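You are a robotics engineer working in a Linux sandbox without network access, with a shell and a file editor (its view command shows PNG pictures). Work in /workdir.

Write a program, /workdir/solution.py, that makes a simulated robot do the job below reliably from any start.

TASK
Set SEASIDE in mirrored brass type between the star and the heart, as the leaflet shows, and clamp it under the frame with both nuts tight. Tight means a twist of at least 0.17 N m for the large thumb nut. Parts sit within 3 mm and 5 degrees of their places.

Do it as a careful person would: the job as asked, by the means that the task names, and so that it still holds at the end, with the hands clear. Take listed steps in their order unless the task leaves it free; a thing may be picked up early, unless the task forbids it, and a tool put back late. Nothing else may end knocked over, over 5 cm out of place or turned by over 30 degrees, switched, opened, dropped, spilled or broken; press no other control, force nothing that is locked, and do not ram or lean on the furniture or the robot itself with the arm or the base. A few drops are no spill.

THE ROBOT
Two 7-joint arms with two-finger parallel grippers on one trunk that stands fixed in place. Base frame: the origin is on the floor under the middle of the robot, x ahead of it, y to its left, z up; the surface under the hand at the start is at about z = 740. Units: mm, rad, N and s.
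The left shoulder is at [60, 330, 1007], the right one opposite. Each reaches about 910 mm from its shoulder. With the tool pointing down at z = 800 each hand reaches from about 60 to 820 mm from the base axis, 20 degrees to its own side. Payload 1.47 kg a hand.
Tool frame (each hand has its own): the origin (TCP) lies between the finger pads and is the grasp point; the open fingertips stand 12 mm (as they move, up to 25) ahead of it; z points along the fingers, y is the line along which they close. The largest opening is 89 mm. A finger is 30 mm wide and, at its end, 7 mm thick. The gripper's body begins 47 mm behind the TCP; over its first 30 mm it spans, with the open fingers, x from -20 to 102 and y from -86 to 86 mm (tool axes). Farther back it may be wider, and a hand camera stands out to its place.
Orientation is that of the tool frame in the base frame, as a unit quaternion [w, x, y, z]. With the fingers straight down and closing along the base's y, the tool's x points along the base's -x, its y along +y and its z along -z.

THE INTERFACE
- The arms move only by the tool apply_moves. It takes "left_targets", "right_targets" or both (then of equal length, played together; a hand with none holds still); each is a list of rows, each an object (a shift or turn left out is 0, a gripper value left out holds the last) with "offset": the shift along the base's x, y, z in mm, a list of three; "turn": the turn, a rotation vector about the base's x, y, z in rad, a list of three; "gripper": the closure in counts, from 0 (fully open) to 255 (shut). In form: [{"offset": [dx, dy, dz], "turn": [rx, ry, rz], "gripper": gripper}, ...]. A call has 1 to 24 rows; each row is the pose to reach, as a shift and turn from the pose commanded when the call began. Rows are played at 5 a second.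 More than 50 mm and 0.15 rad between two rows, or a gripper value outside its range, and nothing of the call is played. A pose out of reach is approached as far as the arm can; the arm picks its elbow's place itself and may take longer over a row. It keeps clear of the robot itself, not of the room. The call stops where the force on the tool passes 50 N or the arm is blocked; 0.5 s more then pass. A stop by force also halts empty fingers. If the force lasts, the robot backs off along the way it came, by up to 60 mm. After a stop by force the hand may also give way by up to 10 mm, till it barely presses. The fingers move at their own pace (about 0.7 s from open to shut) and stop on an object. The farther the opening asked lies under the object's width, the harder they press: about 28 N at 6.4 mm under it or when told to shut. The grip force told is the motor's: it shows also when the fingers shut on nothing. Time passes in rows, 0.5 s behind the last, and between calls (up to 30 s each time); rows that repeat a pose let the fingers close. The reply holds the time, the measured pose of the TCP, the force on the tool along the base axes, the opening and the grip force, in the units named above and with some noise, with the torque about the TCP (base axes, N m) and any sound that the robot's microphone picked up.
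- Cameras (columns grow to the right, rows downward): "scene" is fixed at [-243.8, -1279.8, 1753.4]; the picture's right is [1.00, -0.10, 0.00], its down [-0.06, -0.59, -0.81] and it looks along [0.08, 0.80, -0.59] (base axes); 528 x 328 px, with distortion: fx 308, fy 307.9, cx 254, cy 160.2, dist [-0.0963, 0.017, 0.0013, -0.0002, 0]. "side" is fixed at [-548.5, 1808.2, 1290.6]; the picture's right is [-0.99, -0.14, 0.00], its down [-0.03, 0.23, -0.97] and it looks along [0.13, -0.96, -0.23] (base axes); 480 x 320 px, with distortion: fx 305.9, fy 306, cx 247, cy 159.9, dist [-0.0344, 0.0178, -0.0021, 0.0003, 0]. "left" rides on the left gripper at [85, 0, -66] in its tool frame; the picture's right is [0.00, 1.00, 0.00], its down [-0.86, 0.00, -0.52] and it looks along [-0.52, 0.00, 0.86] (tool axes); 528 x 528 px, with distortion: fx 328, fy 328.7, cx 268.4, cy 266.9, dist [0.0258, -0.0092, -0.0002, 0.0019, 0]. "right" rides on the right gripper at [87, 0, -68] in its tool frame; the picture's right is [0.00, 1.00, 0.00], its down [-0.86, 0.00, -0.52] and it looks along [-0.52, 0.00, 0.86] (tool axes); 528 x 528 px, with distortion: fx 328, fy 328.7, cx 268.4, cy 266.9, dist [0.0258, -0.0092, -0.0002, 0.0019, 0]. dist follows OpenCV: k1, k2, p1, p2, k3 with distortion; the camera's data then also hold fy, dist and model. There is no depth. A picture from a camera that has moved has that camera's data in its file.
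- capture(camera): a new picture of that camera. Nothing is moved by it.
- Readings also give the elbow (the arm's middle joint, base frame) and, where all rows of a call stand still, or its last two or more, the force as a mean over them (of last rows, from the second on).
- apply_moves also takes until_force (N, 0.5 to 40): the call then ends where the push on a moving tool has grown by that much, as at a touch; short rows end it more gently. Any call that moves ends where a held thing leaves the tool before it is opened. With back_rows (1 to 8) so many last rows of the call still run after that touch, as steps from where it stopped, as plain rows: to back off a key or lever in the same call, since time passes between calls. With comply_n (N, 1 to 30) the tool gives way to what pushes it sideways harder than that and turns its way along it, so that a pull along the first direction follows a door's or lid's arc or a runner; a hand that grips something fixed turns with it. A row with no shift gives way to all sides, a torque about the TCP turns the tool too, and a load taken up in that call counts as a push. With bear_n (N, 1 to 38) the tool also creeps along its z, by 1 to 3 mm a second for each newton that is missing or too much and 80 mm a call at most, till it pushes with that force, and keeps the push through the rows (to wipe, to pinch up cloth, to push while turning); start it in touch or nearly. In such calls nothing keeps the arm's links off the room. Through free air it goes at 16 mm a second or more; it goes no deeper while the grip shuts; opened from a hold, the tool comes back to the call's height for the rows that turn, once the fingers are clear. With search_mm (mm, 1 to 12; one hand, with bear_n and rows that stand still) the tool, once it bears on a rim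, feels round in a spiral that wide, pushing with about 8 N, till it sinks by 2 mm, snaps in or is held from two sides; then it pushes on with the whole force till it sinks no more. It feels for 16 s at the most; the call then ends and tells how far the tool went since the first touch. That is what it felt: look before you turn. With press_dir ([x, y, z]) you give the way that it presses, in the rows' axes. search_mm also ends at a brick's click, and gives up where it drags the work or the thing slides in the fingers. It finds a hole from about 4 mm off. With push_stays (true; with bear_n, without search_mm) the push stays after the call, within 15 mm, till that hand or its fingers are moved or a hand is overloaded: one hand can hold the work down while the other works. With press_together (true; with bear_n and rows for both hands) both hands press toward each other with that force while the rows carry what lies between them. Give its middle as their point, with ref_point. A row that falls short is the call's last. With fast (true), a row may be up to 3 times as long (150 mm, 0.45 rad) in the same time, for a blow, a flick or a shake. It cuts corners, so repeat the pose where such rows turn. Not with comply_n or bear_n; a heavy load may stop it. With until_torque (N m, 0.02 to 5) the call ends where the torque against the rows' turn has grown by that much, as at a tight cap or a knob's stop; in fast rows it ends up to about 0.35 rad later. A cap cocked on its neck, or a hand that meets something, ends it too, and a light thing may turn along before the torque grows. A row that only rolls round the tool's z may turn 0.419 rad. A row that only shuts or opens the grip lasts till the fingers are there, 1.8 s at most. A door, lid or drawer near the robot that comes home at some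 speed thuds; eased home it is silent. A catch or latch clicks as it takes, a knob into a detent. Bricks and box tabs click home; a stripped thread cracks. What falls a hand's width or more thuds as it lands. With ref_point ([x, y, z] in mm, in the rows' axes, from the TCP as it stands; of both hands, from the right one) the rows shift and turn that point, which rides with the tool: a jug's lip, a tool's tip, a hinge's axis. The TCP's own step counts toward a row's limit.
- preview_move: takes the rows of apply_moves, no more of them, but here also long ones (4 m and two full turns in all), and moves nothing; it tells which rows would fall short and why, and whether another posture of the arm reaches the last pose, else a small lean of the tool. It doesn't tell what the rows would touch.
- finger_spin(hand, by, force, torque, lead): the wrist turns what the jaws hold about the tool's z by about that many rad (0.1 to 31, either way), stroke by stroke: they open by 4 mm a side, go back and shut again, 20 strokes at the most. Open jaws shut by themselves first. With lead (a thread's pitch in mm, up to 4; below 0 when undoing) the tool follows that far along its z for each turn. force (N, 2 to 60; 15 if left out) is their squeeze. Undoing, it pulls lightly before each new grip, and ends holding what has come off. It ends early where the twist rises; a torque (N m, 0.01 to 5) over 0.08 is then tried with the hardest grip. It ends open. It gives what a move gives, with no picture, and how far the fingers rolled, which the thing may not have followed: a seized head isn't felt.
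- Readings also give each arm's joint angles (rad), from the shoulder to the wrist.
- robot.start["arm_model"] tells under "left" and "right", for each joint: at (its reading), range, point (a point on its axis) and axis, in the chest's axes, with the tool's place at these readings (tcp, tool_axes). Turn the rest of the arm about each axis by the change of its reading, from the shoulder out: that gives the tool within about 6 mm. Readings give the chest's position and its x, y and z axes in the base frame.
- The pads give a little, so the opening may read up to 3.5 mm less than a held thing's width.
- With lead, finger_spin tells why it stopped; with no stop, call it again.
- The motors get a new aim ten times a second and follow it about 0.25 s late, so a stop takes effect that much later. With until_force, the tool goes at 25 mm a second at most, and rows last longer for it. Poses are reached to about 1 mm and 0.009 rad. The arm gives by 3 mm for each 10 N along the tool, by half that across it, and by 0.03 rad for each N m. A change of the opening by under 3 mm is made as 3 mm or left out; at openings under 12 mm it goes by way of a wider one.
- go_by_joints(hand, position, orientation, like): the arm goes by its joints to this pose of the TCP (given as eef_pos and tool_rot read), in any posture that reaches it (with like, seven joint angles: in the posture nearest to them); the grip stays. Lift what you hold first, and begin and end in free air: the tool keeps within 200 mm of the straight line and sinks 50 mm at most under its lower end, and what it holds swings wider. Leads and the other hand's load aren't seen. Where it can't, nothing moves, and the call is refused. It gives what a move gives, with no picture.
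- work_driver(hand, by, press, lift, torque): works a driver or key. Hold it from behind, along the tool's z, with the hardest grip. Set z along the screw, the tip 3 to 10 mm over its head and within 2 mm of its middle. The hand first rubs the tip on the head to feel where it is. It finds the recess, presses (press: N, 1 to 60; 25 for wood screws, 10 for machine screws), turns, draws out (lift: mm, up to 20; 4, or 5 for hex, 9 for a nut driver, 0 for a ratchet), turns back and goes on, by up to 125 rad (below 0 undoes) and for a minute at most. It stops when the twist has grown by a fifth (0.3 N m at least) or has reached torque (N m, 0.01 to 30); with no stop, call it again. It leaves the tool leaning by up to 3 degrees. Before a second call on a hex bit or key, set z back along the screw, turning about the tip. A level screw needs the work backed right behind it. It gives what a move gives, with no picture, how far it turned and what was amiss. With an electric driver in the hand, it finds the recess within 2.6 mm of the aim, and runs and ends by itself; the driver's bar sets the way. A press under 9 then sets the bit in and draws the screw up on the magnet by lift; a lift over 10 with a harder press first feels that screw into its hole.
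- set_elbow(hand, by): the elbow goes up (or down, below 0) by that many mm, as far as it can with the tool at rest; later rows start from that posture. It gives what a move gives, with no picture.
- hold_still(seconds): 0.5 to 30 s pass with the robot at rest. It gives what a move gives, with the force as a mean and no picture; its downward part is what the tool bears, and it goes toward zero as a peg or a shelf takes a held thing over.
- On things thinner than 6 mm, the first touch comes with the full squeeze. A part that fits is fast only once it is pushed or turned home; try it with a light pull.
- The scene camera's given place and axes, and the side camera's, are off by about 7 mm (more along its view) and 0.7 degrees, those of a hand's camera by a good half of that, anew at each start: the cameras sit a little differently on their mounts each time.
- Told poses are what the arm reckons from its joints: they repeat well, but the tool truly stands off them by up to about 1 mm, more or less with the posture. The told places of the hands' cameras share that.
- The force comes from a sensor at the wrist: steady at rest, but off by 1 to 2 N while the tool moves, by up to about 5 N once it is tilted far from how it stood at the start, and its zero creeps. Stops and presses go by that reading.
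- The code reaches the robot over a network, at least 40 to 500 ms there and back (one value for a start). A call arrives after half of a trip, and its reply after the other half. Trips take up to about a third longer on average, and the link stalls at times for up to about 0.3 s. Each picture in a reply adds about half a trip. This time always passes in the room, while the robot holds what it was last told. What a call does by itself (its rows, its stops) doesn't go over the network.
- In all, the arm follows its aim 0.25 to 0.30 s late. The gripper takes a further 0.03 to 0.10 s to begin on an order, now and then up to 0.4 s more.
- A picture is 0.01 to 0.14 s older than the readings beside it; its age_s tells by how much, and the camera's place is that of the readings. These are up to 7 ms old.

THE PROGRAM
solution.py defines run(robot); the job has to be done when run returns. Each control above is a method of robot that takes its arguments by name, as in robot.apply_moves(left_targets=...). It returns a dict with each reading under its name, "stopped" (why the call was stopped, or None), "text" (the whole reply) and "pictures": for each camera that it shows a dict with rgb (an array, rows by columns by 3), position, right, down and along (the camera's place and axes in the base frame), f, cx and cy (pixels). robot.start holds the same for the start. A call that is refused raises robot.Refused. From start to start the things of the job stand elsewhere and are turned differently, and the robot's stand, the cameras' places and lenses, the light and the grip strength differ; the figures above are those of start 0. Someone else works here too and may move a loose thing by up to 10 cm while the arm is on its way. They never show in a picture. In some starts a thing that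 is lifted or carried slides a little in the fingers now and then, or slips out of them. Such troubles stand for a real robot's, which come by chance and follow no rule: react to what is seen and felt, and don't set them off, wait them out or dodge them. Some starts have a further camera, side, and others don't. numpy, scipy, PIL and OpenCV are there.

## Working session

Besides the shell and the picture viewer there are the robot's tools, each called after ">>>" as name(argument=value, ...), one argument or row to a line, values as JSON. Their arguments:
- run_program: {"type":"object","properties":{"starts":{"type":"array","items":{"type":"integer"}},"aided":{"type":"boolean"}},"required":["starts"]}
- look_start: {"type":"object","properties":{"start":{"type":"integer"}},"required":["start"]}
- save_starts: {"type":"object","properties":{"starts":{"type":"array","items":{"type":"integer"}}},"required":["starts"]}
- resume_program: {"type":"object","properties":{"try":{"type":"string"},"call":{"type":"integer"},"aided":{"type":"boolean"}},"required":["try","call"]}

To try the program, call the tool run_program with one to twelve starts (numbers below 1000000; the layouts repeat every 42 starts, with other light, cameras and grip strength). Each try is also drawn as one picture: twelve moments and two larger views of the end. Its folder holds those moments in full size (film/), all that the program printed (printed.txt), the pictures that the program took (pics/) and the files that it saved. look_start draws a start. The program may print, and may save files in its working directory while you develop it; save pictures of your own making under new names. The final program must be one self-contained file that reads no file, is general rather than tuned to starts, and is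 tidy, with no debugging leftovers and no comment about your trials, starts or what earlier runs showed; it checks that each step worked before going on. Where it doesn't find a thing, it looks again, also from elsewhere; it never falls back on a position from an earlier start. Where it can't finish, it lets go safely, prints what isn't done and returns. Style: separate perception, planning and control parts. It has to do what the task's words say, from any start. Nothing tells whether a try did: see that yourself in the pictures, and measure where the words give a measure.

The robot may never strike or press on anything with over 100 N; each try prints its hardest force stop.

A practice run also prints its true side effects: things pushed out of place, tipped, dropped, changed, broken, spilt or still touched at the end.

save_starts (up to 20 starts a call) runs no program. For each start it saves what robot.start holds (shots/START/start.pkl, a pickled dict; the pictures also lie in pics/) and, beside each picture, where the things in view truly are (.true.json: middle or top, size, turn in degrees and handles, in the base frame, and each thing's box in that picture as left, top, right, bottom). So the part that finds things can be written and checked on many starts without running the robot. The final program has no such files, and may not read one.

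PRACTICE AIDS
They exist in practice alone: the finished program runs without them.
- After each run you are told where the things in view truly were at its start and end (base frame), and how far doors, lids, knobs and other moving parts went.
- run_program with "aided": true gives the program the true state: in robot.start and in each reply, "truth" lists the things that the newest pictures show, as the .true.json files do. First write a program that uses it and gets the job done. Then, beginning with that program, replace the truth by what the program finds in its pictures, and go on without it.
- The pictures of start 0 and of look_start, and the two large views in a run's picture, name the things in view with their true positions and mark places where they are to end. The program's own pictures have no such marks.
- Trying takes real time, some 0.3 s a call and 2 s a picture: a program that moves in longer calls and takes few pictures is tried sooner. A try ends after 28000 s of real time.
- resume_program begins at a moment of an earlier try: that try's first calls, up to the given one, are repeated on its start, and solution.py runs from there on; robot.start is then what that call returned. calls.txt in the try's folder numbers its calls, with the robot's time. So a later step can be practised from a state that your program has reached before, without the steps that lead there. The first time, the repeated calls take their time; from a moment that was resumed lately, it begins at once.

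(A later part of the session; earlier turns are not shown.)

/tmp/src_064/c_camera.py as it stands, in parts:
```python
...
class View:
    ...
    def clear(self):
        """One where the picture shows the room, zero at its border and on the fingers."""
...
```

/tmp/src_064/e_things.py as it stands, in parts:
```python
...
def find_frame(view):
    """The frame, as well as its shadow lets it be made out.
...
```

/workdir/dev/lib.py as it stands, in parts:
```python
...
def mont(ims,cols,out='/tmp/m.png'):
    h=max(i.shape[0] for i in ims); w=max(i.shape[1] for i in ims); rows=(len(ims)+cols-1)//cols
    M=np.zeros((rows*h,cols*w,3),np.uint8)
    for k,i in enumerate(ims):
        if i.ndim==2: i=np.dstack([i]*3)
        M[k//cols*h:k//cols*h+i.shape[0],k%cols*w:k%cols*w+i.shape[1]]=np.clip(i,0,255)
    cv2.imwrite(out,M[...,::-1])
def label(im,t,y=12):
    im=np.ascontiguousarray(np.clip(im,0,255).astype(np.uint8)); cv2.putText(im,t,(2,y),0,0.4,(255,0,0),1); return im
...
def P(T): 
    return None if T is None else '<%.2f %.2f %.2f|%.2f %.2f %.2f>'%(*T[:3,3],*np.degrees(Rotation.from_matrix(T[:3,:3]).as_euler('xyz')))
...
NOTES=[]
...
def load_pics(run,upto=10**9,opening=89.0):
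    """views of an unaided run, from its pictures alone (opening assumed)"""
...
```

View /tmp/m.png

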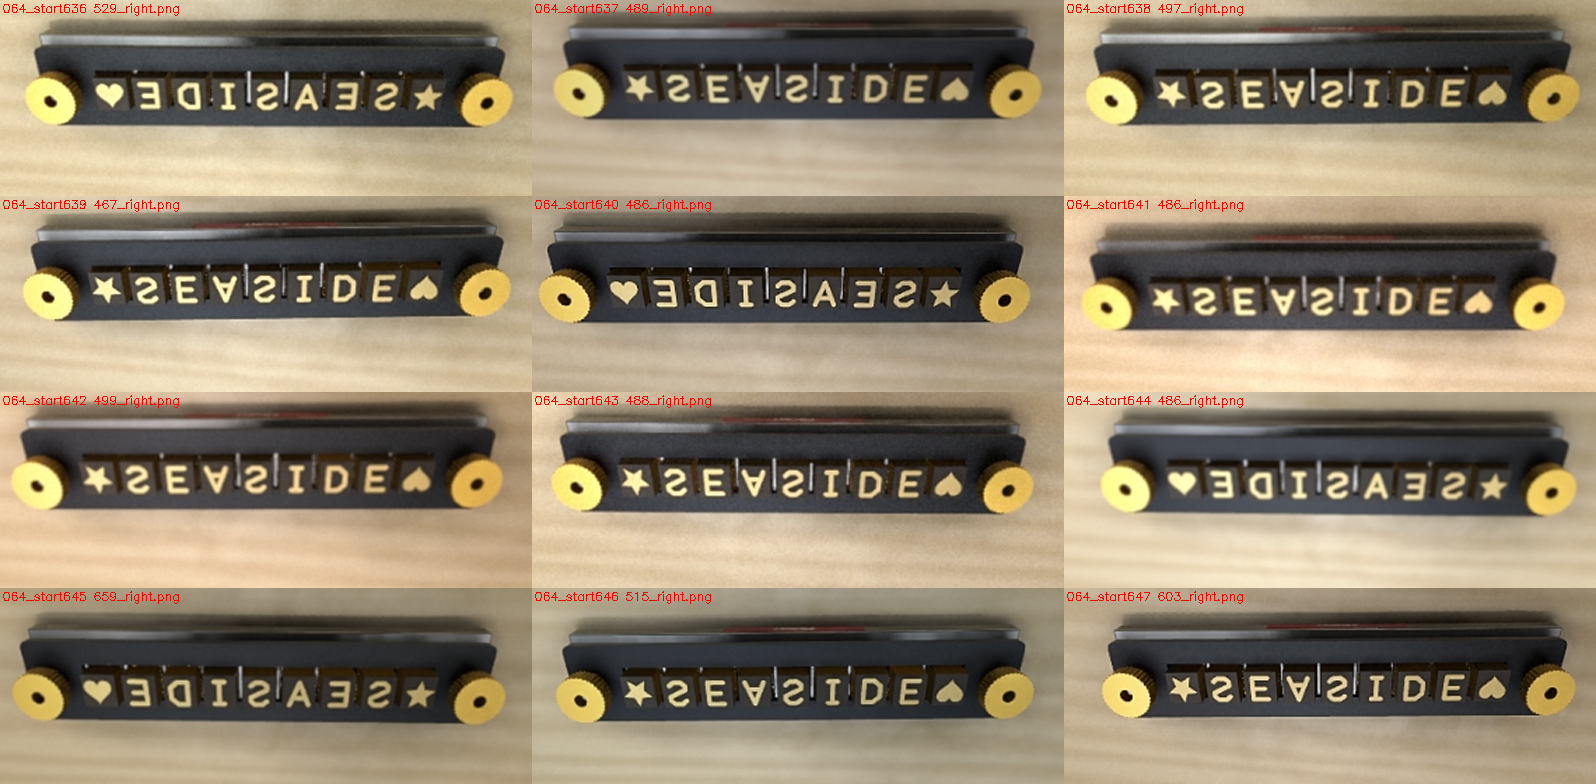

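```bash
cd /workdir && ls runs/064_start645/pics | grep right.png | sort -n | tr '\n' ' '; cat dev/src/e_*.py | head -330
```

```text
000_right.png 005_right.png 008_right.png 028_right.png 369_right.png 373_right.png 378_right.png 381_right.png 385_right.png 389_right.png 393_right.png 398_right.png 401_right.png 405_right.png 409_right.png 412_right.png 417_right.png 421_right.png 424_right.png 428_right.png 432_right.png 437_right.png 445_right.png 449_right.png 452_right.png 458_right.png 463_right.png 472_right.png 480_right.png 483_right.png 492_right.png 499_right.png 503_right.png 560_right.png 565_right.png 621_right.png 627_right.png 654_right.png 659_right.png 

# ======================================================================================
# Perception: holder, frame and nuts
# ======================================================================================

def within(points, length, width):
    return (np.abs(points[..., 0]) <= length / 2) & (np.abs(points[..., 1]) <= width / 2)


def find_bar(view, likeness, z, size, window):
    """The level pose at which a bar of this size best fills what is like it, and how well."""
    step = 2.5
    points, values, _ = top_view(view, likeness.astype(np.float32), z, step)
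    best = (-1.0, None)
    for yaw in radians(np.arange(0, 180, 3)):
        local = placed(turn(z=-yaw), sheet(size[0] + 40, size[0] + 40, step))
        inside = within(local, *size) & ~within(local, *window)
        around = within(local, size[0] + 32, size[1] + 32) & ~within(local, size[0] + 10, size[1] + 10)
        kernel = (inside / inside.sum() - around / around.sum()).astype(np.float32) / 2
        _, score, _, (column, row) = cv2.minMaxLoc(
            cv2.filter2D(values, -1, kernel, borderType=cv2.BORDER_CONSTANT))
        if score > best[0]:
            best = (score, level(*points[row, column], yaw))
    return best


def outline(view, pose, sides):
    """The edges that bound a part in this view.

    Each side is (axis, half length, profile); its profile lists corners as (offset, height).
    """
    camera = placed(inv(pose), view.pose[:3, 3])
    segments = []
    for axis, half, profile in sides:
        out, along = np.eye(3)[axis], np.eye(3)[1 - axis]
        for sign in (-1, 1):
            offset, z = max(profile, key=lambda c: (c[0] - sign * camera[axis]) / (camera[2] - c[1]))
            middle = sign * offset * out + (0, 0, z)
            segments.append((middle - half * along, middle + half * along, sign * out))
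    edges = Edges.of(segments, 1.5)
    margins = [view.shows(placed(pose, edges.points + side * edges.lighter)) for side in (-1.5, 1.5)]
    return edges.only(margins[0] & margins[1])


def fit_part(view, image, pose, sides, spread, reach):
    """Refines a part's pose on its outline.  Gives the pose, and the edge points that were found."""
    for reaches in ((reach, reach / 2 + 1), (2.5, 2)):
        edges = outline(view, pose, sides)
        if len(edges.points) < 30:
            return pose, 0.0, edges
        values, found = edges.fit(view, image, lambda v: inv(pose @ nudge(v * spread)) @ view.pose, 6, reaches)
        pose = pose @ nudge(values * spread)
    return pose, found.mean(), edges.only(found)


def ends_seen(edges):
    """How many of a bar's two ends are among these edge points."""
    across = np.abs(edges.lighter[:, 0]) > 0.5
    return sum(np.sum(across & (end * edges.points[:, 0] > 0)) >= 6 for end in (-1, 1))


# The holder's polished flanks mirror the table, so its grey ends at their upper edges.
HOLDER_SIDES = [(1, 119, [(26, POCKET_Z), (18, RIM_Z)]),
                (0, 16, [(126, POCKET_Z), (124, RIM_Z)])]
FRAME_SIDES = [(1, 118, [(22, 0), (22, FRAME_HEIGHT)]),
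               (0, 16, [(125, 0), (125, FRAME_HEIGHT)]),
               (0, 7, [(-FRAME_WINDOW[0] / 2, 0), (-FRAME_WINDOW[0] / 2, FRAME_HEIGHT)])]


def greyness(view):
    """One on grey things, minus one on the wooden table and on brass."""
    return np.clip((view.camera.wood_warmth - 0.05 - view.warmth) / 0.025, -1, 1)


def is_brass(view):
    """Where the picture is yellower than wood.  Brass looks paler where it gleams."""
    excess = cv2.blur(view.yellowness, (3, 3)) - view.camera.wood_yellowness
    return (excess > np.interp(view.rgb[..., 1], (160, 210), (0.07, 0.03))) & (view.grey > 30)


def floor_under(view, pose, radius):
    """The height of what a thing stands on, by the colour round it: a grey board or the table."""
    points = placed(at_height(pose, BOARD_Z), ring(radius, 1).points)
    grey = view.sample(greyness(view).astype(np.float32), points[None])[0] > 0
    return BOARD_Z if grey[view.shows(points)].sum() > 0.35 * view.shows(points).sum() else TABLE_Z


def moved_to_floor(view, pose, height, floor_z):
    """The pose, moved along the line of sight to its top till it stands on that floor."""
    eye, top = view.pose[:3, 3], placed(pose, (0, 0, height))
    return shift(*(top - eye) * (floor_z - pose[2, 3]) / (top[2] - eye[2])) @ pose


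def standing_types(view):
    """The types that stand on a board or on the table."""
    types = []
    for found in find_types(view, BOARD_Z):
        floor_z = floor_under(view, found.pose, 23)
        types.append(fit_glyph(view, found.glyph, moved_to_floor(view, found.pose, TYPE_HEIGHT, floor_z)))
    return types


def fit_holder(view, pose, reach=6):
    """As fit_part.  The holder's place along its length stays as it is unless an end is seen."""
    image = view.rgb[..., 0] - view.rgb[..., 2]
    fitted, share, edges = fit_part(view, image, pose, HOLDER_SIDES, (5, 5, 0, 0, 0, 0.03), reach)
    if not ends_seen(edges):
        fitted = fitted @ shift(x=(inv(fitted) @ pose)[0, 3])
    return fitted, share, edges


def find_holder(view):
    score, pose = find_bar(view, greyness(view), TABLE_Z + POCKET_Z, HOLDER_SIZE, window=(192, 30))
    if score < 0.72:
        return None
    pose, share, edges = fit_holder(view, pose @ shift(z=-POCKET_Z))
    return pose if share > 0.55 and ends_seen(edges) >= (1 if score > 0.88 else 2) else None


def pocket_edges(view, holder, empty):
    """The pockets' rim near the camera, and where the empty pockets' dark walls meet their floors and tops."""
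    eye = placed(inv(holder), view.pose[:3, 3])[0]
    half = len(ROW) * POCKET_PITCH / 2 - 2
    edges = Edges.of([((-half, side * 14.3, RIM_Z), (half, side * 14.3, RIM_Z), (0, side, 0)) for side in (-1, 1)], 2)
    for place in empty:
        for side in (-1, 1):
            for offset, z, lighter in ((9.4, POCKET_Z, -side), (10.15, RIM_Z - 0.3, side)):
                x = pocket(np.eye(4), place)[0, 3] + side * offset
                if side * (x - eye) > 3:
                    edges += Edges.of([((x, -10, z), (x, 10, z), (lighter, 0, 0))], 1)
    return edges.only((np.abs(edges.points[:, 0] - eye) < 60) & view.shows(placed(holder, edges.points)))


def fit_pockets(view, holder, empty):
    """Refines the holder's pose on a close view of its pockets; None if they aren't there.

    The gap beside a type looks much like a pocket's wall, so a fit near the given pose is preferred.
    """
    def merit(x, y):
        return edges.contrast(view, view.grey, inv(holder @ shift(x, y)) @ view.pose) - 0.016 * min(abs(x), 2.5)

    spread = np.array([2, 2, 0, 0, 0, 0.02])
    edges = pocket_edges(view, holder, empty)
    if len(edges.points) < 30:
        return None
    offsets = sorted(np.arange(-7, 7.1, 0.5), key=abs)
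    has_walls = np.any(edges.lighter[:, 0])
    steps = [(x, y) for x in (offsets if has_walls else [0]) for y in offsets]
    holder = holder @ shift(*max(steps, key=lambda step: merit(*step)))
    edges = pocket_edges(view, holder, empty)
    values, found = edges.fit(view, np.log(view.grey + 10),
                              lambda v: inv(holder @ nudge(v * spread)) @ view.pose, 6, (2, 1.5, 1.5))
    note('pockets', holder @ nudge(values * spread), found.mean())
    return holder @ nudge(values * spread) if found.mean() > 0.6 else None


def shows_label(view, holder):
    """Whether the red FRONT label is seen on this side of the holder."""
    flank = holder @ shift(0, -HOLDER_SIZE[1] / 2, POCKET_Z / 2) @ turn(x=pi / 2)
    points = placed(flank, sheet(80, 30, 1.0))
    red, green, blue = np.moveaxis(view.sample(view.rgb, points), -1, 0)
    label = (red > 1.35 * green) & (red - green > 2 * (green - blue)) & view.shows(points)
    return label.sum() > 150 and placed(inv(flank), view.pose[:3, 3])[2] > 0


def fit_held_frame(view, pose):
    """As fit_part, for a close view of the frame's long sides.  Its place along its length stays as it is."""
    edges = outline(view, pose, FRAME_SIDES[:1])
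    pose = edges.clearest(view, [pose @ shift(z=z) for z in np.arange(-8, 8.1)])
    return fit_part(view, view.grey, pose, FRAME_SIDES[:1], (0, 1, 5, 0.01, 0.04, 0.01), 12)


def fit_lengthwise(view, frame):
    """Moves a held frame along its length to fit the near end of its window, which needs a plain ground behind it."""
    ends = outline(view, frame, FRAME_SIDES[2:])
    edges = ends.only(ends.points[:, 0] * placed(inv(frame), view.pose[:3, 3])[0] > 0)
    frame = edges.clearest(view, [frame @ shift(x) for x in np.arange(-10, 10.1, 0.25)])
    (x,), _ = edges.fit(view, view.grey, lambda v: inv(frame @ shift(*v)) @ view.pose, 1, (3, 2))
    return frame @ shift(x)


def frame_sits(view, seat):
    """Whether a close view shows the frame down at its seat, with both of its ends."""
    frame, share, _ = fit_held_frame(view, seat)
    ends = placed(inv(seat) @ frame, [(-STUD_X, 0, 0), (STUD_X, 0, 0)])
    note('ends', ends, share)
    return share > 0.5 and ends[:, 2].max() < 7


def find_frame(view):
    """The frame, as well as its shadow lets it be made out.

    It is taken to lie level on its rests unless another pose, as after a fall, fits clearly better.
    """
    surround = cv2.morphologyEx(cv2.blur(view.grey, (5, 5)), cv2.MORPH_CLOSE, np.ones((121, 121), np.uint8))
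    darkness = np.clip((0.55 - view.grey / (surround + 1)) / 0.1, -1, 1)
    score, pose = find_bar(view, darkness, BOARD_Z + 12, FRAME_SIZE, FRAME_WINDOW)
    if score < 0.5:
        return None
    image = np.log(view.grey + 5)
    fallen = flat = fit_part(view, image, pose @ shift(z=-FRAME_HEIGHT), FRAME_SIDES, (5, 5, 2, 0, 0, 0.03), 6)
    for reach in (8, 4, 4):
        fallen = fit_part(view, image, fallen[0], FRAME_SIDES, (5, 5, 5, 0.1, 0.1, 0.05), reach)
    has_fallen = fallen[1] > max(0.9, flat[1] + 0.12) and ends_seen(fallen[2]) == 2
    pose, share, edges = fallen if has_fallen and view.pixel_size(pose[:3, 3]) < 1.35 else flat
    whole = view.shows(placed(pose, box(FRAME_SIZE[0] + 12, FRAME_SIZE[1], 0, FRAME_HEIGHT))).all()
    note('frame', pose, score, flat[1], fallen[1], ends_seen(edges), whole)
    return pose if whole and score + share > 1.2 and ends_seen(edges) == 2 else None


def ring(radius, lighter):
    angle = np.linspace(0, 2 * pi, 36, endpoint=False)
    out = np.c_[np.cos(angle), np.sin(angle), np.zeros(36)]
    return Edges(radius * out, out[:, [1, 0, 2]] * (-1, 1, 0), lighter * out)


def fit_nut(view, pose, spread=(2, 2, 0)):
    """Refines a nut's place on its bore and the rim of its top; None if they aren't there."""
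    top = pose @ shift(z=NUT_HEIGHT)
    colour = np.median(view.sample(view.rgb, placed(top, ring(8, 1).points)[None])[0], 0)
    unlike = np.minimum(norm(view.rgb - colour, axis=-1), 0.45 * norm(colour)).astype(np.float32)
    edges = ring(NUT_BORE / 2, -1) + ring(NUT_WIDTH / 2, 1)
    reach = 1.5 / view.pixel_size(top[:3, 3]) + 1
    values, found = edges.fit(view, unlike, lambda v: inv(top @ shift(*v * spread)) @ view.pose, 3, (reach, 2, 2))
    return pose @ shift(*values * spread) if found.mean() > 0.55 else None


def has_flat_top(view, nut):
    """Whether the nut's top is plain.  One that stands on its head shows the shaded side of its shank."""
    rings = np.array([ring(radius, 1).points for radius in np.arange(5.5, 10.1, 0.5)])
    face = view.sample(view.rgb[..., 1], placed(nut @ shift(z=NUT_HEIGHT), rings)) + 1
    return np.percentile(face.min(0) / np.median(face, 0), 15) > 0.87


def shows_nut(view, pose):
    """Whether the bright top of a nut is seen at about this pose on the dark frame."""
    face = placed(pose @ shift(z=NUT_HEIGHT), ring(8, 1).points)
    return np.mean(view.sample(view.rgb[..., 0], face[None]) > 120) > 0.8


def nut_rise(view, pose):
    """How far above this pose a nut stands, by where a slanting view shows its dark bore."""
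    def darkness(rise):
        bore, face = (view.sample(view.grey, placed(pose @ shift(z=NUT_HEIGHT + rise), ring(radius, 1).points)[None])
                      for radius in (NUT_BORE / 2 - 0.7, NUT_BORE / 2 + 0.7))
        return face.mean() - bore.mean()
    return max(np.arange(-3, 9, 0.25), key=darkness)


def find_nuts(view, floor_z):
    """The nuts that stand at this height: brass discs with a dark bore."""
    step = 1.0
    points, red, shown = top_view(view, view.rgb[..., 0], floor_z + NUT_HEIGHT, step)
    radius = norm(sheet(24, 24, step), axis=-1)

    def mean_over(image, chosen):
        return cv2.filter2D(image.astype(np.float32), -1, (chosen / chosen.sum()).astype(np.float32))

    face = (radius > 4.5) & (radius < 10.5)
    gleams = view.rgb[..., 1] > 200
    brass = view.sample(np.float32(is_brass(view) | gleams), points) > 0.5
    level_red = mean_over(red, face) + 1
    unevenness = np.sqrt(np.maximum(mean_over(red ** 2, face) - (level_red - 1) ** 2, 0)) / level_red
    score = (1 - mean_over(red, radius < 2.1) / level_red - 2 * unevenness) * (mean_over(brass & shown, face) > 0.9)
    peaks = (score > 0.12) & (score == cv2.dilate(score, np.ones((21, 21), np.uint8)))
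    nuts = [fit_nut(view, shift(*point) @ shift(z=-NUT_HEIGHT)) for point in points[peaks]]
    return [nut for nut in nuts if nut is not None and has_flat_top(view, nut)]


def standing_nuts(view):
    """The nuts that stand on a board or on the table."""
    return [moved_to_floor(view, nut, NUT_HEIGHT, floor_under(view, nut, 22)) for nut in find_nuts(view, BOARD_Z)]


def find_strays(view, known, z):
    """The places, at this height, of patches of brass of a part's size outside the known pieces."""
    unknown = is_brass(view) & ~cv2.dilate(np.uint8(view.silhouette(known)), np.ones((7, 7))).astype(bool)
    points, patches, shown = top_view(view, np.float32(unknown), z, 1.0)
    patches = cv2.morphologyEx(np.uint8(patches > 0.5), cv2.MORPH_CLOSE, np.ones((5, 5)))
    count, labels = cv2.connectedComponents(cv2.morphologyEx(patches, cv2.MORPH_OPEN, np.ones((5, 5))))
    plain = cv2.erode(np.uint8(shown & (view.pixel_size(points) < 1.25)), np.ones((7, 7))) > 0
    places = []
    for patch in (labels == label for label in range(1, count)):
        _, sides, _ = cv2.minAreaRect(np.float32(points[patch][:, :2]))
        if patch.sum() > 130 and max(sides) < min(42, 3 * min(sides)) and plain[patch].all():
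            places.append(points[patch].mean(0))
    return places


def fit_resting(views, shape, point):
    """How a part rests on the table near this point: the level pose under it, and its tilt toward that pose's x."""
    darks = [view.grey < 0.3 * np.median(view.grey[:300]) for view in views]
    solids = [is_brass(view) | dark for view, dark in zip(views, darks)]
    weights = [view.clear * np.where(view.rgb[..., 1] > 238, 0.2, 1) for view in views]     # a gleam tells little

    def misfit(rest, under):
        pose = under @ shape.resting(*rest)
        count = 0
        for view, solid, dark, weight in zip(views, solids, darks, weights):
            wrong = 2 * (view.silhouette([placed(pose, piece) for piece in shape.pieces]) ^ solid).view(np.uint8)
            if shape.dark_face is not None:
                faces_camera = placed(inv(pose), view.pose[:3, 3])[2] > shape.dark_face[0, 2]
                wrong += view.silhouette([placed(pose, shape.dark_face)] * int(faces_camera)) ^ dark
            count += np.vdot(wrong, weight)
        return count

    def refined(rest, under):
        for step in (3, 3, 1.5, 1.5, 0.7, 0.7):
            for move in np.diag([step, step, 0, 0.05 * step])[[0, 1, 3]]:
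                under = min((under @ level(*sign * move) for sign in (0, -1, 1)), key=lambda u: misfit(rest, u))
        return rest, under

    turns = [level(*point[:2], TABLE_Z, yaw) for yaw in radians(np.arange(0, 360, 20))]
    fits = [refined(rest, under) for rest in shape.rests for under in sorted(turns, key=lambda u: misfit(rest, u))[:3]]
    (tilt, _), under = min(fits, key=lambda fit: misfit(*fit))
    note('resting', np.degrees(tilt), under, [int(misfit(*fit) - misfit((tilt, _), under)) for fit in fits])
    return under, tilt
```

>>> save_starts(
  starts=[645],
)

```text
shots/645: start.pkl, pics/000_scene.true.json, pics/000_right.true.json, pics/000_left.true.json, pics/000_side.true.json
```

```bash
cd /workdir/dev && cat > /tmp/b.py <<'EOF'
from lib import *
V=load_pics('064_start645',upto=440)
ims=[]
for n in (5,8,369,373,378,381,385,389,393,398,401,405,409,412,417,421,424,428,432,437):
    v=V[n]; NOTES.clear(); f=find_frame(v)
    print(n,P(v.tool),P(f),[ [P(x) if isinstance(x,np.ndarray) and x.shape==(4,4) else (round(float(x),2) if not isinstance(x,str) else x) for x in a] for a in NOTES])
    ims.append(label(cv2.resize(v.rgb,(320,320)),str(n)))
mont(ims,5)
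EOF
./py /tmp/b.py; grep -n "def frame_grips" -A32 src/g_planning.py; grep -n "def best_grip" -A40 src/g_planning.py
```

```text
5 <515.77 -309.69 1029.86|179.92 9.03 162.87> <768.74 -445.71 754.53|0.00 0.00 89.45> [['frame', '<768.74 -445.71 754.53|0.00 0.00 89.45>', 0.91, 0.88, 0.89, 2.0, 1.0]]
8 <529.62 -259.81 1030.29|179.87 8.99 179.78> <768.60 -445.90 754.64|0.00 0.00 89.48> [['frame', '<768.60 -445.90 754.64|0.00 0.00 89.48>', 0.93, 0.79, 0.79, 2.0, 1.0]]
369 <768.33 -429.92 857.31|176.81 -0.00 89.60> None [['frame', '<768.56 -443.50 757.24|0.00 0.00 89.64>', 0.85, 0.69, 0.66, 1.0, 0.0]]
373 <540.22 -431.04 1080.08|-179.91 8.98 -179.96> <767.57 -445.66 755.60|0.00 0.00 89.63> [['frame', '<767.57 -445.66 755.60|0.00 0.00 89.63>', 0.84, 0.96, 0.96, 2.0, 1.0]]
378 <767.69 -404.15 856.91|179.78 -0.13 89.55> <768.57 -444.68 756.19|0.00 0.00 89.66> [['frame', '<768.57 -444.68 756.19|0.00 0.00 89.66>', 0.97, 0.67, 0.7, 2.0, 1.0]]
381 <767.29 -429.39 856.99|177.07 -0.20 89.64> None [['frame', '<768.49 -445.80 755.46|0.00 0.00 89.67>', 0.87, 0.69, 0.69, 1.0, 0.0]]
385 <539.94 -430.10 1079.90|180.00 9.11 179.94> <767.49 -445.36 754.99|0.00 0.00 89.58> [['frame', '<767.49 -445.36 754.99|0.00 0.00 89.58>', 0.84, 0.93, 0.95, 2.0, 1.0]]
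389 <766.44 -461.34 856.95|-176.97 -0.09 -90.46> None [['frame', '<768.56 -445.95 756.17|0.00 0.00 89.54>', 0.91, 0.89, 0.89, 2.0, 0.0]]
393 <539.83 -460.40 1079.60|-179.98 8.99 -179.93> <767.50 -445.38 755.13|0.00 0.00 89.63> [['frame', '<767.50 -445.38 755.13|0.00 0.00 89.63>', 0.82, 0.97, 0.97, 2.0, 1.0]]
398 <767.94 -403.56 857.01|179.89 0.14 89.48> <768.61 -444.48 756.23|0.00 0.00 89.66> [['frame', '<768.61 -444.48 756.23|0.00 0.00 89.66>', 0.98, 0.67, 0.71, 2.0, 1.0]]
401 <767.23 -430.06 856.68|176.94 -0.14 89.50> None [['frame', '<768.39 -443.34 757.19|0.00 0.00 89.65>', 0.85, 0.66, 0.66, 1.0, 0.0]]
405 <539.41 -429.52 1080.25|-179.86 9.09 -179.79> <767.57 -445.05 755.41|0.00 0.00 89.59> [['frame', '<767.57 -445.05 755.41|0.00 0.00 89.59>', 0.85, 0.97, 0.97, 2.0, 1.0]]
409 <768.04 -404.05 857.02|179.86 0.21 89.72> <768.48 -444.70 756.38|0.00 0.00 89.66> [['frame', '<768.48 -444.70 756.38|0.00 0.00 89.66>', 0.98, 0.68, 0.71, 2.0, 1.0]]
412 <767.40 -429.26 857.17|177.01 -0.22 89.79> None [['frame', '<768.36 -445.47 755.59|0.00 0.00 89.70>', 0.86, 0.69, 0.67, 1.0, 0.0]]
417 <539.79 -429.75 1080.37|-179.80 9.28 179.81> <767.32 -445.17 755.35|0.00 0.00 89.52> [['frame', '<767.32 -445.17 755.35|0.00 0.00 89.52>', 0.84, 0.92, 0.9, 2.0, 1.0]]
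421 <767.92 -404.14 857.75|179.87 0.03 89.51> <768.64 -444.55 756.52|0.00 0.00 89.65> [['frame', '<768.64 -444.55 756.52|0.00 0.00 89.65>', 0.98, 0.66, 0.69, 2.0, 1.0]]
424 <767.72 -429.26 857.01|177.01 0.21 89.68> None [['frame', '<768.62 -443.36 757.17|0.00 0.00 89.66>', 0.85, 0.65, 0.64, 1.0, 0.0]]
428 <539.37 -430.09 1079.86|-179.88 9.15 -179.91> <767.43 -445.16 755.32|0.00 0.00 89.63> [['frame', '<767.43 -445.16 755.32|0.00 0.00 89.63>', 0.84, 0.97, 0.97, 2.0, 1.0]]
432 <767.31 -460.75 856.95|-176.83 -0.03 -90.19> None [['frame', '<768.46 -446.21 755.89|0.00 0.00 89.54>', 0.88, 0.88, 0.89, 2.0, 0.0]]
437 <539.51 -460.42 1080.23|179.92 9.19 -179.95> <767.50 -445.38 755.34|0.00 0.00 89.63> [['frame', '<767.50 -445.38 755.34|0.00 0.00 89.63>', 0.82, 0.97, 0.97, 2.0, 1.0]]
206:def frame_grips(frame):
207-    """Grips a little off the frame's middle, so that the camera sees an end of its window."""
208-    width = FRAME_SIZE[1]
209-    tilts = [(lean, 0) for lean in (0, -5, 5, -10, 10)] + [(0, cant) for cant in (-3, 3, -6, 6, -10, 10)]
210-    return [Grip(frame @ turn(z=flip), grip_pose(-x, tip_z, 0, radians(lean), width, radians(cant)), width, opening,
211-                 3 * abs(lean) + 5 * abs(cant) + 0.3 * abs(x - 15) + 5 * (tip_z + 5) + 0.5 * (74 - opening),
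212-                 leeway=4 - tip_z)
213-            for flip in (0, pi) for x in (15, 28, 41) for tip_z in (-5, 1)
214-            for lean, cant in tilts for opening in (74, 60)]
215-
216-
217-HOOK_OPENING = 30
218-
219-
220-def hooking_way(holder, frame, kinematics):
221-    """The tool's first and last pose to draw a frame off the holder, by one finger in its window."""
222-    offset = placed(inv(level(*frame[:2, 3], 0, yaw_of(frame))), holder[:3, 3])[1]
223-    away = level(*frame[:2, 3], TABLE_Z, yaw_of(frame) + (pi if offset > 0 else 0))
224-    ways = [[away @ shift(y=finger + HOOK_OPENING / 2) @ grip_pose(0, 2.5, yaw, 0, HOOK_OPENING)
225-             for finger in (8, max(30, 84 - abs(offset)))] for yaw in (0, pi)]
226-    return min(ways, key=lambda way: abs(kinematics.roll(way[0])))
227-
228-
229-# A nut is held by the top of its head alone, so that the turning fingers pass over the types.
230-NUT_HOLD = grip_pose(0, NUT_HEIGHT - 7, 0, 0, NUT_WIDTH)
231-NUT_OPENING = 37
232-
233-
234-def nut_grips(nut):
235-    return [Grip(nut @ turn(z=yaw), NUT_HOLD, NUT_WIDTH, NUT_OPENING, 0)
236-            for yaw in radians(np.arange(0, 360, 30))]
237-
238-
164:def best_grip(grips, arm, bench, goals):
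165-    """The cheapest grip that has room and is within reach, also at one of the part's goals; or None."""
166-    kinematics = arm.kinematics
167-    obstacles = bench.obstacles()
168-    rated = []
169-    for grip in grips:
170-        room = finger_room(grip, [other for other in obstacles if 1e-6 < apart(other[0], grip.part) < 200])
171-        if room < 1.5:
172-            continue
173-        detour = min(2.0, 0.05 * apart(arm.aim, grip.tool)) + min(2.0, norm(turn_between(arm.aim, grip.tool)))
174-        failures = sum(are_near(grip.tool, tool, 6, 0.1) for tool in bench.failed_grips)
175-        cost = grip.cost + 2 * max(0, 6 - room) + overhang(grip.tool, bench.area[1][0] + 55) + detour + 20 * failures
176-        rated += [(cost + 2 * abs(kinematics.swing(grip.tool, goal @ grip.hold)), replace(grip, goal=goal))
177-                  for goal in goals]
178-    for cost, grip in sorted(rated, key=lambda pair: pair[0]):
179-        if kinematics.reaches(grip.hover, grip.tool, grip.goal @ grip.hold):
180-            return replace(grip, cost=cost)
181-    return None
182-
183-
184-def setting_grips(found):
185-    """Grips that set a type beside its neighbour: the fingers stand out toward the empty pockets."""
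186-    flips = (0, pi) if SYMMETRY.get(found.glyph) == 2 else (0,)
187-    return [Grip(found.pose @ turn(z=flip), grip_pose(7 + 0.2 * abs(lean), 10, yaw, radians(lean), TYPE_BODY),
188-                 TYPE_BODY, opening, 2 * abs(lean) + 30 - opening)
189-            for flip in flips for yaw in (0, pi) for lean in (0, -4, 4, -8, 8) for opening in (30, 25)]
190-
191-
192-def fetching_grips(found):
193-    """Grips that only bring a type to where it is easier to take."""
194-    return [Grip(found.pose, turn(z=yaw) @ grip_pose(x, 9, 0, radians(lean), TYPE_BODY),
195-                 TYPE_BODY, opening, abs(lean) + abs(x) + 30 - opening)
196-            for yaw in np.arange(4) * pi / 2 for x in (0, -8, 8, -14, 14)
197-            for lean in (0, -7, 7, -14, 14, -21, 21, -28, 28) for opening in (30, 24)]
198-
199-
200-def holder_grips(holder):
201-    return [Grip(holder, grip_pose(x, 3.5, yaw, radians(lean), HOLDER_SIZE[1]), HOLDER_SIZE[1], 72,
202-                 2 * abs(lean) + 0.3 * abs(x))
203-            for yaw in (0, pi) for x in (0, -25, 25, -50, 50, -75, 75) for lean in (0, -7, 7, -14, 14)]
204-
```

View /tmp/m.png

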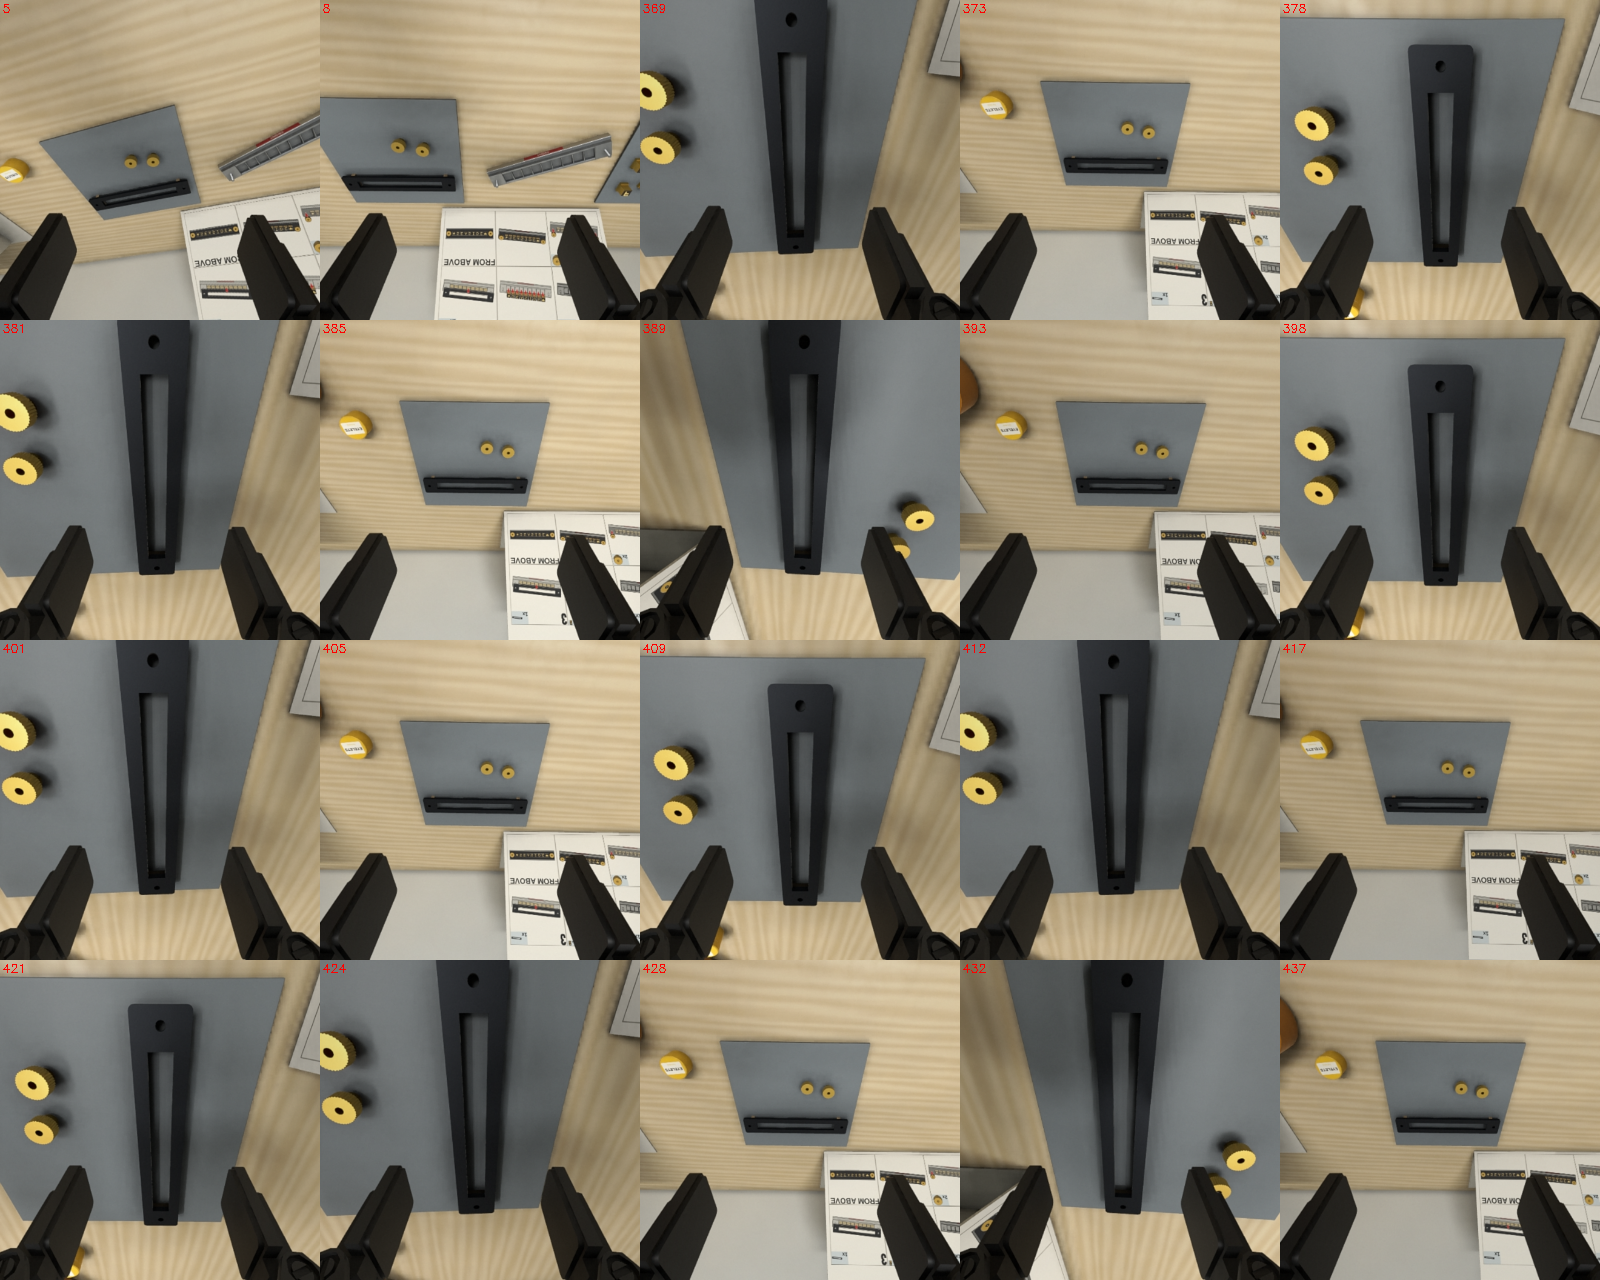

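```bash
cd /workdir/dev && cat src/h_*.py; sed -n 1,163p src/g_planning.py
```

```text
# ======================================================================================
# Control
# ======================================================================================

class Setback(Exception):
    """A step went wrong; another attempt may put it right."""


class Arm:
    """One arm with its gripper and its camera."""

    def __init__(self, robot, side):
        self.robot = robot
        self.side = side
        self.reply = robot.start
        self.kinematics = Kinematics(robot.start, side)
        self.camera = Camera(robot.start['pictures'][side], self.pose)
        self.aim = self.pose    # the commanded pose, from which rows are counted
        self.load = None        # the grip by which a part is being carried
        self.focus = self.pose  # where the hand last held a part, or was about to

    @property
    def pose(self):
        w, x, y, z = self.reply[f'{self.side}_tool_rot']
        pose = shift(*self.reply[f'{self.side}_eef_pos'])
        pose[:3, :3] = Rotation.from_quat([x, y, z, w]).as_matrix()
        return pose

    @property
    def opening(self):
        return self.reply[f'{self.side}_gripper_width']

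    def call(self, control, **arguments):
        """Runs a control of the robot and gives the reason why it stopped, if any."""
        try:
            self.reply = getattr(self.robot, control)(**arguments)
        except self.robot.Refused as refusal:
            raise Setback(f'{control} was refused: {refusal}') from refusal
        if self.load:
            self.focus = self.pose
            if self.opening < self.load.width / 2:
                self.load, self.aim = None, self.pose
                raise Setback(f'a part slipped out of the {self.side} hand')
        return self.reply['stopped']

    def rows(self, rows, **options):
        return self.call('apply_moves', **{f'{self.side}_targets': rows}, **options)

    def look(self):
        self.call('hold_still', seconds=0.5)
        picture = self.robot.capture(camera=self.side)['pictures'][self.side]
        return View(picture, self.camera, self.pose, self.opening)

    def open(self, opening):
        self.load = None
        if abs(opening - self.opening) > 1:
            self.rows([{'gripper': int(np.clip(round((89.2 - opening) / 0.3525), 0, 255))}])

    def shut_on(self, width, excess=2.5):
        self.focus = self.pose
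        self.rows([{'gripper': 255}])
        if not -4 < self.opening - width < excess:
            raise Setback(f'the {self.side} hand missed its grip')

    def play(self, path, **options):
        """Goes through these poses and gives the reason why it stopped early, if it did."""
        for first in range(0, len(path), 20):
            part = path[first:first + 20]
            stopped = self.rows([{'offset': (pose[:3, 3] - self.aim[:3, 3]).tolist(),
                                  'turn': turn_between(self.aim, pose).tolist()} for pose in part], **options)
            if stopped:
                self.aim = self.pose
                return stopped
            self.aim = part[-1]
        return None

    def move(self, goal, step=35.0, angle_step=0.14):
        """Goes straight to the goal, with or without a load."""
        swing = self.kinematics.swing(self.aim, goal)
        stopped = self.play(straight_path(self.aim, goal, swing, step, angle_step))
        if stopped or norm(self.pose[:3, 3] - goal[:3, 3]) > 8:
            self.aim = self.pose
            raise Setback(f'the {self.side} hand fell short: {stopped or "out of reach"}')

    def rise(self, z):
        if self.aim[2, 3] < z - 1:
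            self.move(at_height(self.aim, z), step=20)

    def reachable(self, poses):
        for pose in poses:
            if self.kinematics.reaches(pose):
                return pose
        raise Setback(f'a place is out of reach of the {self.side} hand')

    def travel(self, goal):
        """Takes the empty hand to a goal at or over the safe height."""
        angles = self.kinematics.solve(goal)
        if angles is None:
            raise Setback(f'a pose is out of reach of the {self.side} hand')
        self.rise(SAFE_Z)
        x, y, z, w = Rotation.from_matrix(goal[:3, :3]).as_quat().tolist()
        stopped = self.call('go_by_joints', hand=self.side, position=goal[:3, 3].tolist(),
                            orientation=[w, x, y, z], like=angles.tolist())
        self.aim = self.pose if stopped else goal
        if stopped:
            raise Setback(f'the {self.side} hand was stopped: {stopped}')

    def lower(self, z, force, slow=10.0, beyond=0.0):
        """Goes straight down to this height or that far beyond, slowly at the end, or till it meets the force.

        Returns how far above the height it ended.
        """
        start = self.aim
        heights = np.r_[np.arange(z + slow, start[2, 3] - 1, 5.0)[::-1],
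                        np.arange(z - beyond, min(z + slow, start[2, 3]) - 0.5, 2.0)[::-1]]
        if self.play([at_height(start, height) for height in heights], until_force=force):
            if apart(self.aim, start) < 2:
                self.aim = at_height(start, self.aim[2, 3])
        return self.pose[2, 3] - z

    def rub(self, goal, force):
        """Goes slowly to over the goal, bearing down on whatever is under the fingers."""
        self.play(straight_path(self.aim, at_height(goal, self.aim[2, 3]), 0, 1.5, 0.1), bear_n=force)
        self.aim = self.pose

    def take(self, grip):
        """Comes down on a part and grips it.  Gives the tool's pose in the part's frame."""
        self.open(grip.opening)
        self.move(grip.hover)
        short = self.lower(grip.tool[2, 3], force=5, slow=grip.leeway + 2)
        if short > grip.leeway:
            raise Setback('the fingers met something on the way down')
        if short > 1.5:
            self.move(shift(z=1.5) @ self.aim)
        self.shut_on(grip.width, grip.excess)
        self.load = grip
        x, _, z = (inv(grip.part) @ self.pose - grip.hold)[:3, 3]
        return shift(x, 0, z) @ grip.hold

    def put_down(self, tool):
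        """Carries the load till the tool is at this pose, lets go and rises."""
        self.rise(max(CARRY_Z + self.load.hold[2, 3], tool[2, 3] + 10))
        self.move(at_height(tool, self.aim[2, 3]))
        self.lower(tool[2, 3], force=4, beyond=2)
        self.open(self.load.opening)
        self.rise(SAFE_Z)

    def let_go(self):
        """Puts back what the hand still carries, and takes the hand up."""
        if self.load:
            self.put_down(self.load.tool)
        elif self.aim[2, 3] < SAFE_Z - 1:
            self.open(min(OPEN, self.opening + 8))
            self.rise(SAFE_Z)

    def insert(self, seat, slack, play, force=5, slow=10.0):
        """Takes the held part over its place and down, and tells whether it came within slack of the seat.

        Where it meets the rim, it is lifted and tried a little to the side.
        """
        self.move(at_height(seat, self.aim[2, 3]))
        misses = []
        while self.lower(seat[2, 3], force, slow, beyond=2) > slack:
            note('miss', self.pose[2, 3] - seat[2, 3], inv(seat) @ self.pose)
            misses.append((inv(seat) @ self.pose)[:3, 3])
            if len(misses) > 14:
                return False
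            z = self.pose[2, 3] + 3
            self.play([at_height(self.aim, z), at_height(seat @ shift(*likeliest_offset(misses, play)), z)])
        note('insert', len(misses), self.pose[2, 3] - seat[2, 3], inv(seat) @ self.pose)
        return True

    def twist(self, angle, step, sink=0.0, **options):
        """Turns the downward tool clockwise on the spot.  Tells whether it was stopped."""
        start = self.aim
        goal = shift(z=-sink) @ start @ turn(z=angle)
        stopped = self.play(straight_path(start, goal, -angle, 50, step), **options)
        if stopped:
            self.aim = shift(*start[:2, 3], self.aim[2, 3]) @ attitude(yaw_of(self.aim @ DOWN))
        return bool(stopped)

    def roll_to(self, roll, z):
        self.twist(self.kinematics.sign * (self.kinematics.roll(self.aim) - roll), 0.4, self.aim[2, 3] - z)

    def stroke(self, *twist, **options):
        """Grips the nut between the fingers, twists and lets go.  Tells whether the twist was stopped."""
        self.shut_on(NUT_WIDTH)
        stopped = self.twist(*twist, **options)
        self.open(NUT_OPENING)
        return stopped


# ======================================================================================
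# Planning
# ======================================================================================

SAFE_Z = 857.0          # TCP height from which the empty hand may travel by its joints
CARRY_Z = 790.0         # height of the underside of a carried part
LONGEST_STRETCH = 643.0     # from shoulder to wrist
LOOK_RAY = np.array([-np.sin(0.15), 0, np.cos(0.15)])   # tool axes; clear of the fingers
FINGER_WIDTH = 32.0
FINGER_THICKNESS = 9.0
FINGER_SHOULDER = (7.0, 12.0)   # how far above its tip a finger gets thicker, and how thick
HAND_CORNERS = [(104, -30, -47), (104, 30, -47), (115, 0, -67), (0, -86, -47), (0, 86, -47)]


class Kinematics:
    """Tells whether, and with which joint angles, an arm reaches a pose with its elbow up."""

    def __init__(self, start, side):
        model = start['arm_model'][side]
        chest = np.array(start['chest position'])
        self.sign = 1 if side == 'left' else -1
        self.rest = np.array(model['at'])
        self.limits = np.array(model['range']).T + [[0.08], [-0.08]]
        self.points = np.array(model['point']) + chest
        self.axes = np.array(model['axis']) / norm(model['axis'], axis=1, keepdims=True)
        self.tool = shift(*(model['tcp'] + chest))
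        self.tool[:3, :3] = Rotation.from_matrix(np.array(model['tool_axes']).T).as_matrix()
        self.shoulder = self.points[1]

    def bearing(self, pose):
        return np.arctan2(*(pose[:3, 3] - self.shoulder)[1::-1])

    def roll(self, pose):
        """About the angle of the last joint."""
        return wrap(self.sign * (yaw_of(pose @ DOWN) - self.bearing(pose)) - pi)

    def forward(self, angles):
        moved, points, axes = np.eye(4), [], []
        for point, axis, angle in zip(self.points, self.axes, angles - self.rest):
            points.append(placed(moved, point))
            axes.append(moved[:3, :3] @ axis)
            moved = moved @ shift(*point) @ turn(*axis * angle) @ shift(*-point)
        return moved @ self.tool, np.array(points), np.array(axes)

    def solve(self, pose):
        """Joint angles for this pose, or None."""
        angles = np.array([-self.sign * self.bearing(pose), 0.3, 0, 1.3, 0, 1.0, self.roll(pose)])
        for _ in range(40):
            reached, points, axes = self.forward(angles)
            error = np.r_[pose[:3, 3] - reached[:3, 3], 300 * turn_between(reached, pose)]
            if norm(error) < 0.5:
                in_range = np.all((angles > self.limits[0]) & (angles < self.limits[1]))
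                return angles if in_range and norm(points[5] - self.shoulder) < LONGEST_STRETCH else None
            jacobian = np.vstack([np.cross(axes, reached[:3, 3] - points).T, 300 * axes.T])
            jacobian[:, 2] = 0
            step = jacobian.T @ np.linalg.solve(jacobian @ jacobian.T + 25 * np.eye(6), error)
            angles = angles + step / max(1, np.abs(step).max() / 0.3)
        return None

    def reaches(self, *poses):
        return all(self.solve(pose) is not None for pose in poses)

    def slides(self, start, goal):
        """Whether the wrist stays within its range on a straight way without a turn."""
        rolls = self.roll(start), self.roll(goal)
        return np.abs(rolls).max() < self.limits[1, -1] - 0.1 and np.ptp(rolls) < pi

    def swing(self, start, goal):
        """The turn about the vertical from start to goal that keeps the wrist within its range."""
        direct = wrap(yaw_of(goal) - yaw_of(start))
        if abs(direct) < 0.1:
            return direct
        return self.sign * (self.roll(goal) - self.roll(start)) + self.bearing(goal) - self.bearing(start)


def straight_path(start, goal, swing, step, angle_step):
    """Evenly spaced poses that lead from start to goal, turning by swing about the vertical."""
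    way = goal[:3, 3] - start[:3, 3]
    tilt = turn_between(start, turn(z=-swing) @ goal)
    count = int(max(norm(way) / step, (abs(swing) + norm(tilt)) / angle_step)) + 1
    path = []
    for share in np.arange(1, count + 1) / count:
        pose = turn(z=share * swing) @ turn(*share * tilt) @ start
        pose[:3, 3] = start[:3, 3] + share * way
        path.append(pose)
    return path


def attitude(yaw, lean=0.0):
    """A downward tool, turned about the vertical and leant about the line its fingers close along."""
    return turn(z=yaw) @ turn(y=lean) @ DOWN


def looking_at(point, tool, camera):
    """The tool, shifted at its height till its camera looks nearly straight down on the point."""
    eye = placed(tool, camera.mount[:3, 3])
    ray = tool[:3, :3] @ LOOK_RAY
    seen = eye + ray * (point[2] - eye[2]) / ray[2]
    return shift(*(point - seen)) @ tool


def grip_pose(x, tip_z, yaw, lean, width, cant=0.0):
    """A grip in the part's frame, by the place of the middle of the fingertips and their lowest corner.

    A hand that cants has one finger lower than the other.
    """
    lowest = FINGER_WIDTH / 2 * abs(np.sin(lean)) + (width / 2 + FINGER_THICKNESS) * abs(np.sin(cant))
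    return shift(x, 0, tip_z + lowest) @ attitude(yaw, lean) @ turn(x=cant) @ shift(z=-fingertip(width))


def clearance(points, obstacles):
    """Least horizontal distance of the points from those obstacles that reach up to them."""
    least, lowest = np.inf, points[:, 2].min()
    for pose, size in obstacles:
        if pose[2, 3] + size[2] > lowest - 1.2:
            outside = np.abs((points - pose[:3, 3]) @ pose[:3, :2]) - size[:2] / 2
            least = min(least, norm(np.maximum(outside, 0), axis=-1).min())
    return least


def finger_room(grip, obstacles):
    """How far from the obstacles the fingers stay while they come down and shut."""
    def room(above_tip, thickness):
        across = np.linspace(grip.width / 2, grip.opening / 2 + thickness, 6)
        along = fingertip(grip.width) - above_tip - np.array([0, 15])
        x, y, z = np.meshgrid(np.linspace(-0.5, 0.5, 11) * FINGER_WIDTH, np.r_[-across, across], along)
        return clearance(placed(grip.tool, np.c_[x.ravel(), y.ravel(), z.ravel()]), obstacles)
    return min(room(0, FINGER_THICKNESS), room(*FINGER_SHOULDER))


def overhang(tool, back):
    """How far the hand's body passes a wall that rises from x = back and leans away like the leaflet."""
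    corners = placed(tool, HAND_CORNERS)
    return max(0.0, np.max(corners[:, 0] - back - 0.5 * (corners[:, 2] - TABLE_Z)))


@dataclass
class Grip:
    """A way to take a part."""
    part: np.ndarray        # where the part is
    hold: np.ndarray        # the tool in the part's frame
    width: float
    opening: float
    cost: float
    leeway: float = 2.5         # how far short of their height the fingers may meet the floor
    excess: float = 2.5         # how much wider the part may turn out to be
    goal: np.ndarray = None     # where the part is to go

    @property
    def tool(self):
        return self.part @ self.hold

    @property
    def hover(self):
        return at_height(self.tool, SAFE_Z)

    def viewpoint(self, height, camera):
        """Where the hovering hand's camera looks down on the top of a part of this height."""
        return looking_at(placed(self.part, (0, 0, height)), self.hover, camera)
```

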